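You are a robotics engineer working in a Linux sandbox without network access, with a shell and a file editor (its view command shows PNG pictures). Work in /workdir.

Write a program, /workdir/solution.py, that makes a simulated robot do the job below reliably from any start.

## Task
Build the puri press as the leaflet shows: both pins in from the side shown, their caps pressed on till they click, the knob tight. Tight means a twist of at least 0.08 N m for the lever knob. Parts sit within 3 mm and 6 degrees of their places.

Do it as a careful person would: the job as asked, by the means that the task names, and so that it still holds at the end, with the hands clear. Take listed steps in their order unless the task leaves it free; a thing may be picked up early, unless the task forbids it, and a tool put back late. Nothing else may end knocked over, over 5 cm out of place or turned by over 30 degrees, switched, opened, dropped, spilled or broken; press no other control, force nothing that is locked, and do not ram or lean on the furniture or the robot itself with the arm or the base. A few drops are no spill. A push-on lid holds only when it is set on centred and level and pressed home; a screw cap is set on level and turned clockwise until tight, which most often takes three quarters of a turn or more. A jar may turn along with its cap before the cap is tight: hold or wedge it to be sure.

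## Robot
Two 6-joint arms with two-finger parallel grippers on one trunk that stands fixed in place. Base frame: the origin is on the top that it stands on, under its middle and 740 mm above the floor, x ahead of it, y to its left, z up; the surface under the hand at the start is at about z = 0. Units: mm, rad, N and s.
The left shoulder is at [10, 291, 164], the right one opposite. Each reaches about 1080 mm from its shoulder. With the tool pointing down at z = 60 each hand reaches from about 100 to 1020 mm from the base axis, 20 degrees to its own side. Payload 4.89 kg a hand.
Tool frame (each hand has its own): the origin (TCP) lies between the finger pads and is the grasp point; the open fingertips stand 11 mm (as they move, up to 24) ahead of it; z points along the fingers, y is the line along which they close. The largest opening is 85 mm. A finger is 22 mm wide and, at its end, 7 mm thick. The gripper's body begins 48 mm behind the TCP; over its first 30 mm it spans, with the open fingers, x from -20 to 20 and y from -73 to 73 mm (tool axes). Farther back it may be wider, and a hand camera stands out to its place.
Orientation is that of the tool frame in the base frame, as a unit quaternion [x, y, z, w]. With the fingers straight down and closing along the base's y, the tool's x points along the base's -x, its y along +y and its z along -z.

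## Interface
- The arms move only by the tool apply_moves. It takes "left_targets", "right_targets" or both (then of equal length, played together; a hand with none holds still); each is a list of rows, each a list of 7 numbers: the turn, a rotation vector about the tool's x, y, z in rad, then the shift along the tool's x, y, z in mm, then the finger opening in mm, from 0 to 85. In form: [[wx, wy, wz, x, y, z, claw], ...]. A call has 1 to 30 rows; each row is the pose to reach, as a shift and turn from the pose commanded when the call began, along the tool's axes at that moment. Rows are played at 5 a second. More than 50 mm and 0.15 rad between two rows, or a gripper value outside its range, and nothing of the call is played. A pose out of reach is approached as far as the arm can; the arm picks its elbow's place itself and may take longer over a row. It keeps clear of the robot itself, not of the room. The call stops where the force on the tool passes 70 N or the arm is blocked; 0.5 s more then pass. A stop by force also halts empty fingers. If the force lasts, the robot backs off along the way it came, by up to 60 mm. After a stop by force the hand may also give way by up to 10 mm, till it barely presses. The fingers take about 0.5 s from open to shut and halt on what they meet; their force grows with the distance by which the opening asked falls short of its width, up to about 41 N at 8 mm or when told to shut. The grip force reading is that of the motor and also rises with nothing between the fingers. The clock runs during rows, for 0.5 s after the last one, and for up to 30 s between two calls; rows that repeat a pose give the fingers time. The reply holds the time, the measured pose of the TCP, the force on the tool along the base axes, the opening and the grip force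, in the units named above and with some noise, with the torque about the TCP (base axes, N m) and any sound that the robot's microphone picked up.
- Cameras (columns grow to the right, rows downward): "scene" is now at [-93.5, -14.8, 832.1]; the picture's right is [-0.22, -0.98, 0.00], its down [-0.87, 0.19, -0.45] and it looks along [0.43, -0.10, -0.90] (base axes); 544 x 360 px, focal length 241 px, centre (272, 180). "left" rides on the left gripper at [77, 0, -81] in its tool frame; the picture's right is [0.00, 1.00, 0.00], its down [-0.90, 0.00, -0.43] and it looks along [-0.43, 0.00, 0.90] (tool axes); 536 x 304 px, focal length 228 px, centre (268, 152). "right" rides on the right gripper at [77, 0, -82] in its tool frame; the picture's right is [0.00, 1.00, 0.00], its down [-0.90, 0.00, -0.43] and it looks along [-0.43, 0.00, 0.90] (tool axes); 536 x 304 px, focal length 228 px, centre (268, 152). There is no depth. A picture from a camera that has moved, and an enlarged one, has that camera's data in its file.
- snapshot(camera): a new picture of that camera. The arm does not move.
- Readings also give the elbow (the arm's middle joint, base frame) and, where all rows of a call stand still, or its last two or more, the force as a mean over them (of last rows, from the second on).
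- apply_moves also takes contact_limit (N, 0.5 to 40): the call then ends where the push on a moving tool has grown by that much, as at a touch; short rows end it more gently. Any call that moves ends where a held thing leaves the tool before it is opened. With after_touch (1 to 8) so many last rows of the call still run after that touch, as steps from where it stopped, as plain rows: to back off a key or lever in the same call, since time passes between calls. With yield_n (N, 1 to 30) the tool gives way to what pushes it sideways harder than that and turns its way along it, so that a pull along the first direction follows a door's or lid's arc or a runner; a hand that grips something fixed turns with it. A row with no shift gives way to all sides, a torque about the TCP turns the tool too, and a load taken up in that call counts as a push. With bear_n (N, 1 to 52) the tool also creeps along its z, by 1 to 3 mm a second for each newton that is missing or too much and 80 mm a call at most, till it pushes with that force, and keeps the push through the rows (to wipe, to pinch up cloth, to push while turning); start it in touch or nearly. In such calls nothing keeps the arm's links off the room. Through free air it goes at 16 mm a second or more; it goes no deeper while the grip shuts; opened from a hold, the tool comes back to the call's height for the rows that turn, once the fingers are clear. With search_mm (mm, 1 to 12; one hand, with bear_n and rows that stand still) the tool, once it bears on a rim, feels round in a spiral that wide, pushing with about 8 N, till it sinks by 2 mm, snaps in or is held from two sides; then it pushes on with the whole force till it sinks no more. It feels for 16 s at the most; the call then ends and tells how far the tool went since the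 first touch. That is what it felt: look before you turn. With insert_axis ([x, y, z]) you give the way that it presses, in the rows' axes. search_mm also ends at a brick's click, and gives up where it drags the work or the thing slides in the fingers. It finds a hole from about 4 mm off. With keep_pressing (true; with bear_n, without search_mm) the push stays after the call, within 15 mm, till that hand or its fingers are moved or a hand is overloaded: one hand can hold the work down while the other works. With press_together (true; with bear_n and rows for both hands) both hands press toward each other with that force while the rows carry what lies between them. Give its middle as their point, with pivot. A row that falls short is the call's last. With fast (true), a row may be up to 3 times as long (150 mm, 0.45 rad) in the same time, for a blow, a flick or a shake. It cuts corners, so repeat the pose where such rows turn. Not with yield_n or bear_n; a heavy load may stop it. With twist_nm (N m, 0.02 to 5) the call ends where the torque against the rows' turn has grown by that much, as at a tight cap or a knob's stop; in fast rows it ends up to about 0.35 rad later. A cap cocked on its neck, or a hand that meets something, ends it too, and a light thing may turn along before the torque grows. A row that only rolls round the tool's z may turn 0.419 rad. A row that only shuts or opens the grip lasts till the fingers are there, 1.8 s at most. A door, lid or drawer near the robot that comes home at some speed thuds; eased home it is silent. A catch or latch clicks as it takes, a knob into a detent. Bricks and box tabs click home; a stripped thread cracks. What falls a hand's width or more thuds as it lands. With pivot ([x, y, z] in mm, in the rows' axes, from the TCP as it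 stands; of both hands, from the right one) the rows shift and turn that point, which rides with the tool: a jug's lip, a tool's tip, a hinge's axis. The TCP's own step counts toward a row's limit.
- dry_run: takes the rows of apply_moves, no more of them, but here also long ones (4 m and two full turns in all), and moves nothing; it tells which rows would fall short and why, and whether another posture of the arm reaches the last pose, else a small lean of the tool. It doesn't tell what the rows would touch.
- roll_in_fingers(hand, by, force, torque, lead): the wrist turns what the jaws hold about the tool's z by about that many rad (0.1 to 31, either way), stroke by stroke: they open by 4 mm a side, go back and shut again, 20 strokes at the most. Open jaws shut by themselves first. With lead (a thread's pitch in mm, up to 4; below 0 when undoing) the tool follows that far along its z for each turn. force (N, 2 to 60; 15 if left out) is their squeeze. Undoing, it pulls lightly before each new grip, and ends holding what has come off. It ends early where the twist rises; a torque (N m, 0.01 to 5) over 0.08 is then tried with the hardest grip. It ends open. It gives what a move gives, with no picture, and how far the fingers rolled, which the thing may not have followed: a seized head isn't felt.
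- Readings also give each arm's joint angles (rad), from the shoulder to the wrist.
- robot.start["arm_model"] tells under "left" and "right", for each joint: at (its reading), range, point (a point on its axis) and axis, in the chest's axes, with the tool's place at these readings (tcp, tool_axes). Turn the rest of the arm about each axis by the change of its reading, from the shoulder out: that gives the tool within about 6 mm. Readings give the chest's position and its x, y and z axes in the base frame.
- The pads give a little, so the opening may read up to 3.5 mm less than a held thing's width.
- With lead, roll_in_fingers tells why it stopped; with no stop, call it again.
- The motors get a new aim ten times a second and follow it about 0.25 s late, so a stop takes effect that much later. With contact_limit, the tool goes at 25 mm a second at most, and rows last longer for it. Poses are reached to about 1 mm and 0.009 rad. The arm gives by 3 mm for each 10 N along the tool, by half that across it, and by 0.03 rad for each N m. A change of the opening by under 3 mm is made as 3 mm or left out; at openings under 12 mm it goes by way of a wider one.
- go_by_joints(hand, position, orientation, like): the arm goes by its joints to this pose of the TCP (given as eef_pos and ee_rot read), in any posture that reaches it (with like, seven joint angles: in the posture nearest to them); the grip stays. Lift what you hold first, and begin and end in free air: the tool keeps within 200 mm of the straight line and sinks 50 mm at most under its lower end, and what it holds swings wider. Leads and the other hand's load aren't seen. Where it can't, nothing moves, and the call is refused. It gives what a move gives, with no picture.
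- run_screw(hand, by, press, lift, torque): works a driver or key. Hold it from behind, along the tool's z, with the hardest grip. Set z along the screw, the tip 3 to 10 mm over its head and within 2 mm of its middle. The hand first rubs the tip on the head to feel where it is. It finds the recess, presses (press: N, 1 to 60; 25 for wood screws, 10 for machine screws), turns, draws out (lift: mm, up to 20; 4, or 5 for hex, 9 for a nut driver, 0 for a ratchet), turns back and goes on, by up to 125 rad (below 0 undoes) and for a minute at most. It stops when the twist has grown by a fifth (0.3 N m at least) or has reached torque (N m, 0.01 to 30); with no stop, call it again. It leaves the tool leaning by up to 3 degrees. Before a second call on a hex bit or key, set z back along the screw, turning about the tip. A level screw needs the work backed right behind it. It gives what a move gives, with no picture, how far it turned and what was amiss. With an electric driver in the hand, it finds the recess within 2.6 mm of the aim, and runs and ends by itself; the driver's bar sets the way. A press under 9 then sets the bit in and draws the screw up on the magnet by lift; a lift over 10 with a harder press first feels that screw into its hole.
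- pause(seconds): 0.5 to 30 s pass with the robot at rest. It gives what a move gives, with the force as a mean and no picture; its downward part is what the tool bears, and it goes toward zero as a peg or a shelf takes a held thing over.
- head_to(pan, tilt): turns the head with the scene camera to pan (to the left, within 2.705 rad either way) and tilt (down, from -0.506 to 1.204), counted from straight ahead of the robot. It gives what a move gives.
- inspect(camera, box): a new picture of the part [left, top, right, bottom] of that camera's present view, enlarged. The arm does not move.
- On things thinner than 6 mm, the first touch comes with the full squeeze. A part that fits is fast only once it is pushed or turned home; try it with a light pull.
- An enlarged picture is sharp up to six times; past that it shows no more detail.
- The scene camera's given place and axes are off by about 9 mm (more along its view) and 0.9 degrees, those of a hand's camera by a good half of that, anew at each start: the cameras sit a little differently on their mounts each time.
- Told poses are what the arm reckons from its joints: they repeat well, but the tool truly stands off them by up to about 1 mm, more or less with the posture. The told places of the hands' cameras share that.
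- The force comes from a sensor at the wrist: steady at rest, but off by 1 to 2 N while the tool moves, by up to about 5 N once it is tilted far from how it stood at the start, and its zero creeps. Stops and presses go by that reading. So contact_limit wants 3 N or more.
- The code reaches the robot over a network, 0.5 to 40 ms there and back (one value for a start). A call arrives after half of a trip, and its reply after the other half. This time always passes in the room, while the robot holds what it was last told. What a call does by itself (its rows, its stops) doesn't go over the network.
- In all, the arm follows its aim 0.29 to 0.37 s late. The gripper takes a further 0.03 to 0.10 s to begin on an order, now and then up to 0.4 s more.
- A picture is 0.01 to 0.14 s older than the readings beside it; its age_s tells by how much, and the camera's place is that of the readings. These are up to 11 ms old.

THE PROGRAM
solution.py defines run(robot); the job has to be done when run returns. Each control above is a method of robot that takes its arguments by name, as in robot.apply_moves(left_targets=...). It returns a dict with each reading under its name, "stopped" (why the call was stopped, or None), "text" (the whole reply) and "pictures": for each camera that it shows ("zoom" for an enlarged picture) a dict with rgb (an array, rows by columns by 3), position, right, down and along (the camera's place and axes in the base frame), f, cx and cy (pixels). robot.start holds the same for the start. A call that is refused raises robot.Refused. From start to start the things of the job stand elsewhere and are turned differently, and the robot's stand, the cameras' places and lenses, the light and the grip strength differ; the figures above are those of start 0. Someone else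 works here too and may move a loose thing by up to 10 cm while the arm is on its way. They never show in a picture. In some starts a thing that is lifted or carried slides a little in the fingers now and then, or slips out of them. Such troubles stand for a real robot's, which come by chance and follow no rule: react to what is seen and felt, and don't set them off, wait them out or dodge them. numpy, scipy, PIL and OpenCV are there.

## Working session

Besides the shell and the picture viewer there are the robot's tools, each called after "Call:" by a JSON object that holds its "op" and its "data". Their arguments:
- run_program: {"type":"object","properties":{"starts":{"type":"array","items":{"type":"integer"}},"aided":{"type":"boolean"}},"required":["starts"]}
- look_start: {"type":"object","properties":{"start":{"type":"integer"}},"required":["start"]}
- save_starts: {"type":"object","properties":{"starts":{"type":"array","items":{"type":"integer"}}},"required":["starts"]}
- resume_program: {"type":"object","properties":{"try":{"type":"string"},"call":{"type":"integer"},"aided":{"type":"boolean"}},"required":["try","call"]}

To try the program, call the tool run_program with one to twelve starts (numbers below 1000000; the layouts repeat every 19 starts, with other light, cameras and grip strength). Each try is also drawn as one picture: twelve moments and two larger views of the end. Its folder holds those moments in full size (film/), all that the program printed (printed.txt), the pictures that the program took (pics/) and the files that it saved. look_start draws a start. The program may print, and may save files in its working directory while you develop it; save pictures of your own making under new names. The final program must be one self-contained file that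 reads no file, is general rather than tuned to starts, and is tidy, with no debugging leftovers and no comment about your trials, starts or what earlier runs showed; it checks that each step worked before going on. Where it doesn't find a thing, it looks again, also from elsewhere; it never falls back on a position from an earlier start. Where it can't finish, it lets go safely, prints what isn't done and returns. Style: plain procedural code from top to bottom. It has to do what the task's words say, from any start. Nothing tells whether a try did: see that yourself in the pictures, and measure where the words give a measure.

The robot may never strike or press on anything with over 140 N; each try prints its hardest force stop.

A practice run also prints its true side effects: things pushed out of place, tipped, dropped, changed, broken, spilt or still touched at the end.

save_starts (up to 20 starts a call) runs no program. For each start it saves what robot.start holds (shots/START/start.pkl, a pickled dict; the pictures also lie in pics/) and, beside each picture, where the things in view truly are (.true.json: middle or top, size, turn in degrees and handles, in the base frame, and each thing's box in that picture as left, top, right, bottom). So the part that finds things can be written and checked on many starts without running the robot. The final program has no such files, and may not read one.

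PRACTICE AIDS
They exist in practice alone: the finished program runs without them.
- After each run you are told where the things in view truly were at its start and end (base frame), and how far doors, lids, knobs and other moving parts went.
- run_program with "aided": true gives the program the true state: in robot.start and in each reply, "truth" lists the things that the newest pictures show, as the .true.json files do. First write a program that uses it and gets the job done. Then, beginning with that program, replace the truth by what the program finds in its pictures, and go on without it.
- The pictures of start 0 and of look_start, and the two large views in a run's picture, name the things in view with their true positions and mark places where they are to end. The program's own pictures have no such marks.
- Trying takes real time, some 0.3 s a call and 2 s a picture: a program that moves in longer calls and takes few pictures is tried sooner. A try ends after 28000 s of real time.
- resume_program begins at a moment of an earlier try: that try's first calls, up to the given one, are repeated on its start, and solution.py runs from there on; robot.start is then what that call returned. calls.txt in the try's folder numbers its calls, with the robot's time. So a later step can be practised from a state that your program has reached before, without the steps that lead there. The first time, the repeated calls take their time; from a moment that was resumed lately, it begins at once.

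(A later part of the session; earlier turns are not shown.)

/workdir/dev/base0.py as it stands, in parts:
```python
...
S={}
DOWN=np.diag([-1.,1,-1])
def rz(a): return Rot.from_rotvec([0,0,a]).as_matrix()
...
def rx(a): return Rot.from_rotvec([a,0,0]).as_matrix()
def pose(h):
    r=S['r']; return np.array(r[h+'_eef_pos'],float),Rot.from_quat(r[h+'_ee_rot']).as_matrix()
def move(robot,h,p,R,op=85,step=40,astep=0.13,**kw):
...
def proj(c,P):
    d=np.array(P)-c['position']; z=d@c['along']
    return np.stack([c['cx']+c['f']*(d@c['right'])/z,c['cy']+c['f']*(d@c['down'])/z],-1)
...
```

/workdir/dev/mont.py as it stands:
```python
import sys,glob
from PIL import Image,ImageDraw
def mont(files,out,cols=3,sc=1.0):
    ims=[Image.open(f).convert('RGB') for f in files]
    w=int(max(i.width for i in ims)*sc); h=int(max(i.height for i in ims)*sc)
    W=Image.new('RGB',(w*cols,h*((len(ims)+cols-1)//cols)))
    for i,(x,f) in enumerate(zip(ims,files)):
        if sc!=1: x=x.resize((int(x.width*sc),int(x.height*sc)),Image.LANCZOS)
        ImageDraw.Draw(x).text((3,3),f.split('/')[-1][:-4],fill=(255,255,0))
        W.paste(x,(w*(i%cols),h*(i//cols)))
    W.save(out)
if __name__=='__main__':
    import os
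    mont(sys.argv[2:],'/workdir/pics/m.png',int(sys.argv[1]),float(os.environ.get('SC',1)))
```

View /workdir/pics/m.png

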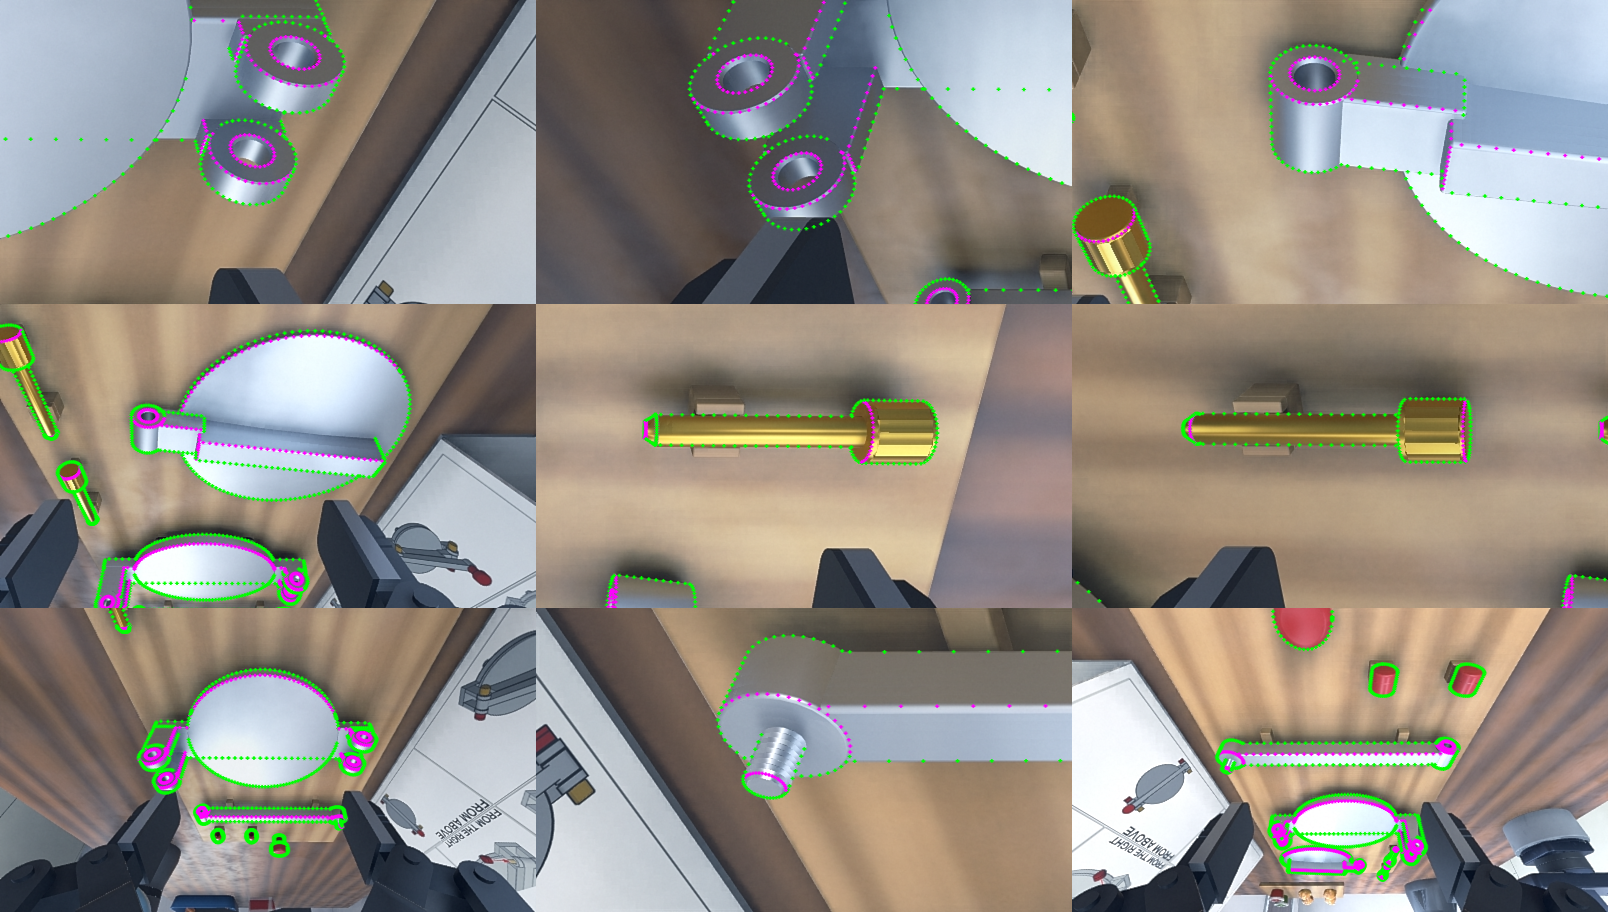

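```bash
cd /workdir; cat dev/base0.py > solution.py; cat >> solution.py <<'E'
def dry(robot,h,p,R,tag=''):
    p0,R0=pose(h); rows=[]
    for q in (np.array(p)+[0,0,100],np.array(p)):
        rows.append([float(x) for x in list(Rot.from_matrix(R0.T@R).as_rotvec())+list(R0.T@(q-p0))+[30]])
    r=robot.dry_run(**{h+'_targets':rows}); print(tag,h,p,'|',r['text'].replace('\n',' / ')[:420]); return r
def run(robot):
    S['r']=robot.start
    move(robot,'right',[380,-250,330],DOWN)
    move(robot,'left',[350,250,250],DOWN)
    L=rz(-np.pi/2)@DOWN; Rr=rz(np.pi/2)@DOWN
    r=dry(robot,'left',[137,320,45],L,'vert out'); print({k:v for k,v in r.items() if k!='text'})
    dry(robot,'left',[137,320,45],Rr,'vert in')
    for t in (0,.2,.4): dry(robot,'left',[137,216,45],rx(-t)@L,f'tilt{t}')
    dry(robot,'left',[137,216,45],Rr,'vert in')
    for t in (0,.2,.4): dry(robot,'left',[137,270,45],rx(-t)@L,f'tilt{t}')
    for t in (0,.2,.4): dry(robot,'left',[187,320,45],rx(-t)@L,f'tilt{t}')
    for t in (0,.3,.45): dry(robot,'left',[139,150,75],rx(-t)@L,f'hinge tilt{t}')
    for t in (0,.3,.45): dry(robot,'right',[149,-290,45],rx(t)@Rr,f'cap tilt{t}')
    dry(robot,'right',[149,-290,45],L,f'cap in')
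    for t in (0,.3,.45): dry(robot,'right',[139,-110,75],rx(t)@Rr,f'hinge tilt{t}')
    dry(robot,'right',[137,320,45],L,'pin by right')
    dry(robot,'right',[137,320,45],Rr,'pin by right')
    for d in ([.3,0,0],[.3,0,0],[0,.3,0],[0,.3,0],[0,0,.3],[0,0,.3],[-1,0,0],[0,-1,0],[0,0,-1],[0,0,0],[30,0,0],[0,0,0],[-30,0,0],[0,0,0]):
        p=pose('left')[0]; S['r']=robot.apply_moves(left_targets=[[0,0,0]+d+[85]]*2); print(d,np.round(pose('left')[0]-p,2),S['r']['left_contact_force'])
    move(robot,'left',[300,50,160],DOWN)
    for op in (85,40,16,0):
        S['r']=robot.apply_moves(left_targets=[[0,0,0,0,0,0,op]]*4); print(S['r']['left_opening'],S['r']['left_grasp_force'])
        robot.snapshot(camera='left')
        robot.inspect(camera='left',box=[134,152,402,304])
E
```

```text
(no output)
```

Call:
{"op": "run_program", "data": {"starts": [13]}}

```text
start 13: the program ran to its end; ended at 27 s after 53 calls; force stops 0; side effects: none; picture: runs/004_start13/film.png
truly, at the start (base frame, mm): press plate middle [269.0, 245.0, 25.0], turned -90.0 degrees; press lever middle [243.0, -105.0, 33.0], turned -90.0 degrees; hinge pin middle [137.0, 189.0, 26.0], turned -85.0 degrees; lever knob middle [374.0, -237.0, 28.0], turned -3.0 degrees; puri press leaflet middle [519.0, -7.0, 133.0], turned -89.0 degrees; red chutney pot middle [428.0, 521.0, 26.0], turned -90.0 degrees; egg pakoda middle [344.0, 521.0, 25.0], turned -60.0 degrees; green chutney pot middle [428.0, 599.0, 26.0], turned -90.0 degrees; egg pakoda middle [268.0, 521.0, 25.0], turned 160.0 degrees; platter middle [350.0, 560.0, 6.0], turned -90.0 degrees; egg pakoda middle [344.0, 599.0, 25.0], turned -130.0 degrees; egg pakoda middle [268.0, 599.0, 25.0], turned 90.0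 degrees; press base middle [232.0, 50.0, 45.0], turned -90.0 degrees; small bamboo board middle [240.0, 50.0, 13.0], turned -90.0 degrees
truly, at the end (base frame, mm): press plate middle [269.0, 245.0, 25.0], turned -90.0 degrees; press lever middle [243.0, -105.0, 33.0], turned -90.0 degrees; hinge pin middle [137.0, 293.0, 26.0], turned -85.0 degrees; hinge pin middle [137.0, 189.0, 26.0], turned -85.0 degrees; lever knob middle [374.0, -237.0, 28.0], turned -3.0 degrees; pin cap middle [209.0, -183.0, 28.0], turned 0.0 degrees; press base middle [232.0, 50.0, 45.0], turned -90.0 degrees; small bamboo board middle [240.0, 50.0, 13.0], turned -90.0 degrees; puri press leaflet middle [519.0, -7.0, 133.0], turned -89.0 degrees
base axes)
cap tilt0 right [149, -290, 45] | right hand would fall short: row 1, 2 (row 1: the arm would meet the robot's body; short by 63.0 mm and 0.332 rad; no clear posture reaches the last pose from here; it does with the tool turned by [-0.524, 0.0, 0.0] rad about the base axes)
cap tilt0.3 right [149, -290, 45] | right hand would fall short: row 1, 2 (row 1: the arm would meet the robot's body; short by 97.0 mm and 0.524 rad; no clear posture reaches the last pose from here)
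cap tilt0.45 right [149, -290, 45] | right hand would fall short: row 1, 2 (row 1: the arm would meet the robot's body; short by 106.0 mm and 0.576 rad; no clear posture reaches the last pose from here)
cap in right [149, -290, 45] | right hand would fall short: row 1, 2 (row 1: the arm would meet the robot's body; short by 63.0 mm and 0.332 rad; no clear posture reaches the last pose from here; it does with the tool turned by [-0.524, 0.0, 0.0] rad about the base axes)
hinge tilt0 right [139, -110, 75] | every row is in reach
hinge tilt0.3 right [139, -110, 75] | every row is in reach
hinge tilt0.45 right [139, -110, 75] | right hand would fall short: row 2 (row 2: the arm would meet the robot's body; short by 31.0 mm and 0.0 rad; no clear posture reaches the last pose from here; it does with the tool turned by [0.0, -0.244, -0.122] rad about the base axes)
pin by right right [137, 320, 45] | right hand would fall short: row 1, 2 (row 1: the arm would meet the other arm; short by 130.0 mm and 0.314 rad; no clear posture reaches the last pose from here)
pin by right right [137, 320, 45] | right hand would fall short: row 1, 2 (row 1: the arm would meet the other arm; short by 130.0 mm and 0.314 rad; no clear posture reaches the last pose from here)
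[0.3, 0, 0] [0.2 0.1 0. ] [-0.5, 0.1, -0.1]
[0.3, 0, 0] [0. 0. 0.] [-0.2, 0.2, -0.1]
[0, 0.3, 0] [0. 0. 0.] [-0.2, 0.4, -0.2]
[0, 0.3, 0] [0. 0. 0.] [-0.1, 0.3, -0.1]
[0, 0, 0.3] [0. 0. 0.] [-0.3, 0.4, -0.1]
[0, 0, 0.3] [0. 0. 0.] [0.1, 0.4, -0.2]
[-1, 0, 0] [0. 0. 0.] [-0.3, 0.1, 0.0]
[0, -1, 0] [ 0.7 -1.5  0.1] [-0.3, 0.4, -0.6]
[0, 0, -1] [0.1 0.1 1. ] [-0.6, 0.4, -0.9]
[0, 0, 0] [0. 0. 0.] [-0.6, 0.3, -1.0]
[30, 0, 0] [-30.1   0.5  -0.5] [0.4, 0.1, 0.0]
[0, 0, 0] [0.3 0.  0. ] [0.3, 0.1, 0.2]
[-30, 0, 0] [29.7 -0.3  0.2] [-0.2, 0.2, 0.1]
[0, 0, 0] [-0.2  0.   0.1] [0.0, 0.2, 0.0]
move left [300  50 160] err [-0.7  0.5 -0.1] [0.002 0.    0.   ] None [] [ 0.69 -0.06  0.    2.13  2.07  1.57  0.69]
85.1 0.1
40.3 0.0
16.5 0.0
0.0 28.2
```

```bash
cd /workdir; head -20 runs/004_start13/printed.txt | sed 's/hand would fall short://; s/the arm would meet//; s/posture reaches the last pose from here//' | cut -c1-260; python3 dev/mont.py 3 $(ls runs/004_start13/pics/*.png | sed -n '4,5p;7p;9,11p')
```

```text
move right [ 380 -250  330] err [-0.6  0.  -0.4] [ 0.    -0.002  0.   ] None [] [ 0.11 -0.38  0.    1.92  1.54  1.57  0.11]
move left [350 250 250] err [-0.2  0.5 -0.3] [ 0.    -0.002  0.   ] None [] [ 0.12 -0.44  0.    2.15  1.72  1.57  0.12]
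vert out left [137, 320, 45] | left  row 1, 2 (row 1:  the robot's body; short by 83.0 mm and 0.541 rad; no clear )
{'stopped': None, 'left hand would fall short': "row 1, 2 (row 1:  the robot's body; short by 83.0 mm and 0.541 rad; no clear )", 'pictures': {}}
vert in left [137, 320, 45] | left  row 1, 2 (row 1:  the robot's body; short by 80.0 mm and 0.506 rad; no clear )
tilt0 left [137, 216, 45] | left  row 2 (row 2:  the robot's body; short by 13.0 mm and 0.0 rad; no clear ; it does with the tool turned by [0.0, 0.262, 0.0] rad about the base axes)
tilt0.2 left [137, 216, 45] | left  row 1, 2 (row 1:  the robot's body; short by 28.0 mm and 0.175 rad; no clear ; it does with the tool turned by [0.192, 0.175, -0.035] rad about the base axes)
tilt0.4 left [137, 216, 45] | left  row 1, 2 (row 1:  the robot's body; short by 56.0 mm and 0.384 rad; no clear ; it does with the tool turned by [0.367, 0.349, -0.14] rad about the base axes)
vert in left [137, 216, 45] | left  row 2 (row 2:  the robot's body; short by 13.0 mm and 0.0 rad; no clear ; it does with the tool turned by [0.0, -0.262, 0.0] rad about the base axes)
tilt0 left [137, 270, 45] | left  row 1, 2 (row 1:  the robot's body; short by 51.0 mm and 0.332 rad; no clear ; it does with the tool turned by [0.262, 0.0, 0.0] rad about the base axes)
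tilt0.2 left [137, 270, 45] | left  row 1, 2 (row 1:  the robot's body; short by 74.0 mm and 0.489 rad; no clear ; it does with the tool turned by [0.524, 0.0, 0.0] rad about the base axes)
tilt0.4 left [137, 270, 45] | left  row 1, 2 (row 1:  the robot's body; short by 90.0 mm and 0.611 rad; no clear )
tilt0 left [187, 320, 45] | left  row 1, 2 (row 1:  the robot's body; short by 47.0 mm and 0.349 rad; no clear ; it does with the tool turned by [0.367, 0.367, 0.0] rad about the base axes)
tilt0.2 left [187, 320, 45] | left  row 1, 2 (row 1:  the robot's body; short by 65.0 mm and 0.506 rad; no clear ; it does with the tool turned by [0.367, 0.367, -0.07] rad about the base axes)
tilt0.4 left [187, 320, 45] | left  row 1, 2 (row 1:  the robot's body; short by 78.0 mm and 0.611 rad; no clear )
hinge tilt0 left [139, 150, 75] | every row is in reach
hinge tilt0.3 left [139, 150, 75] | left  row 2 (row 2:  the robot's body; short by 11.0 mm and 0.0 rad; no clear ; it does with the tool turned by [0.0, 0.244, -0.07] rad about the base axes)
hinge tilt0.45 left [139, 150, 75] | left  row 2 (row 2:  the robot's body; short by 39.0 mm and 0.0 rad; no clear ; it does with the tool turned by [0.0, 0.244, -0.122] rad about the base axes)
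cap tilt0 right [149, -290, 45] | right  row 1, 2 (row 1:  the robot's body; short by 63.0 mm and 0.332 rad; no clear ; it does with the tool turned by [-0.524, 0.0, 0.0] rad about the base axes)
cap tilt0.3 right [149, -290, 45] | right  row 1, 2 (row 1:  the robot's body; short by 97.0 mm and 0.524 rad; no clear )
```

View /workdir/pics/m.png

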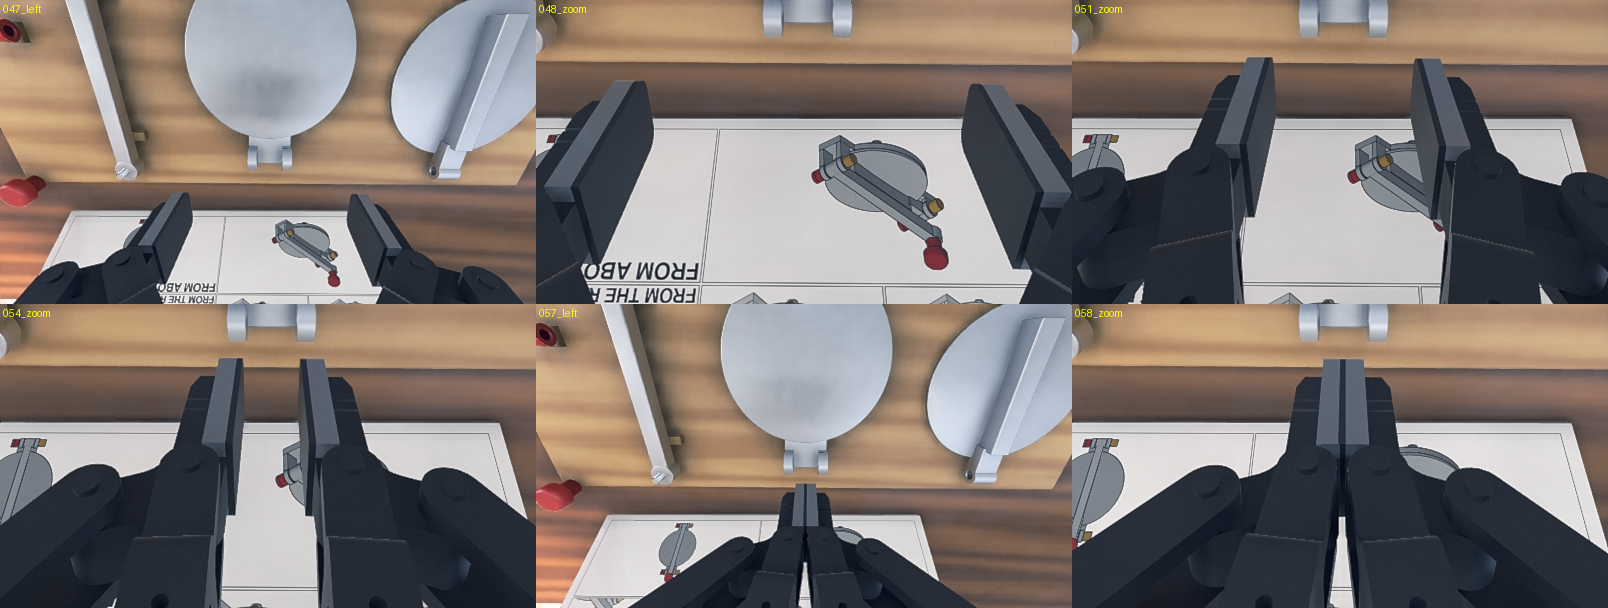

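```bash
cd /workdir; cat dev/base0.py > solution.py; cat >> solution.py <<'E'
def run(robot):
    S['r']=robot.start
    for h,s in (('left',1),('right',-1)):
        p=pose(h)[0]; move(robot,h,[p[0],p[1],380],DOWN); move(robot,h,[380,s*380,330],DOWN)
    t=[t for t in robot.start['truth'] if 'leaflet' in t['name']][0]
    c=robot.snapshot(camera='scene')['pictures']['scene']
    u,v=proj(c,np.array(t['centre'])+[-48,0,0]); robot.inspect(camera='scene',box=[float(x) for x in (u-75,v-55,u+75,v+55)])
    if abs(robot.start['left_eef_pos'][0]-554.9)<0.2:
      move(robot,'left',[350,0,130],DOWN)
      for ax in range(3):
        p=pose('left')[0]; out=[]
        for d in [.25]*12+[-.25]*12:
            v=[0,0,0]; v[ax]=d
            S['r']=robot.apply_moves(left_targets=[[0,0,0]+v+[85]]); out.append(np.round((pose('left')[0]-p)*[-1,1,-1],1))
        print(ax); print(np.array(out).T.tolist())
E
```

```text
(no output)
```

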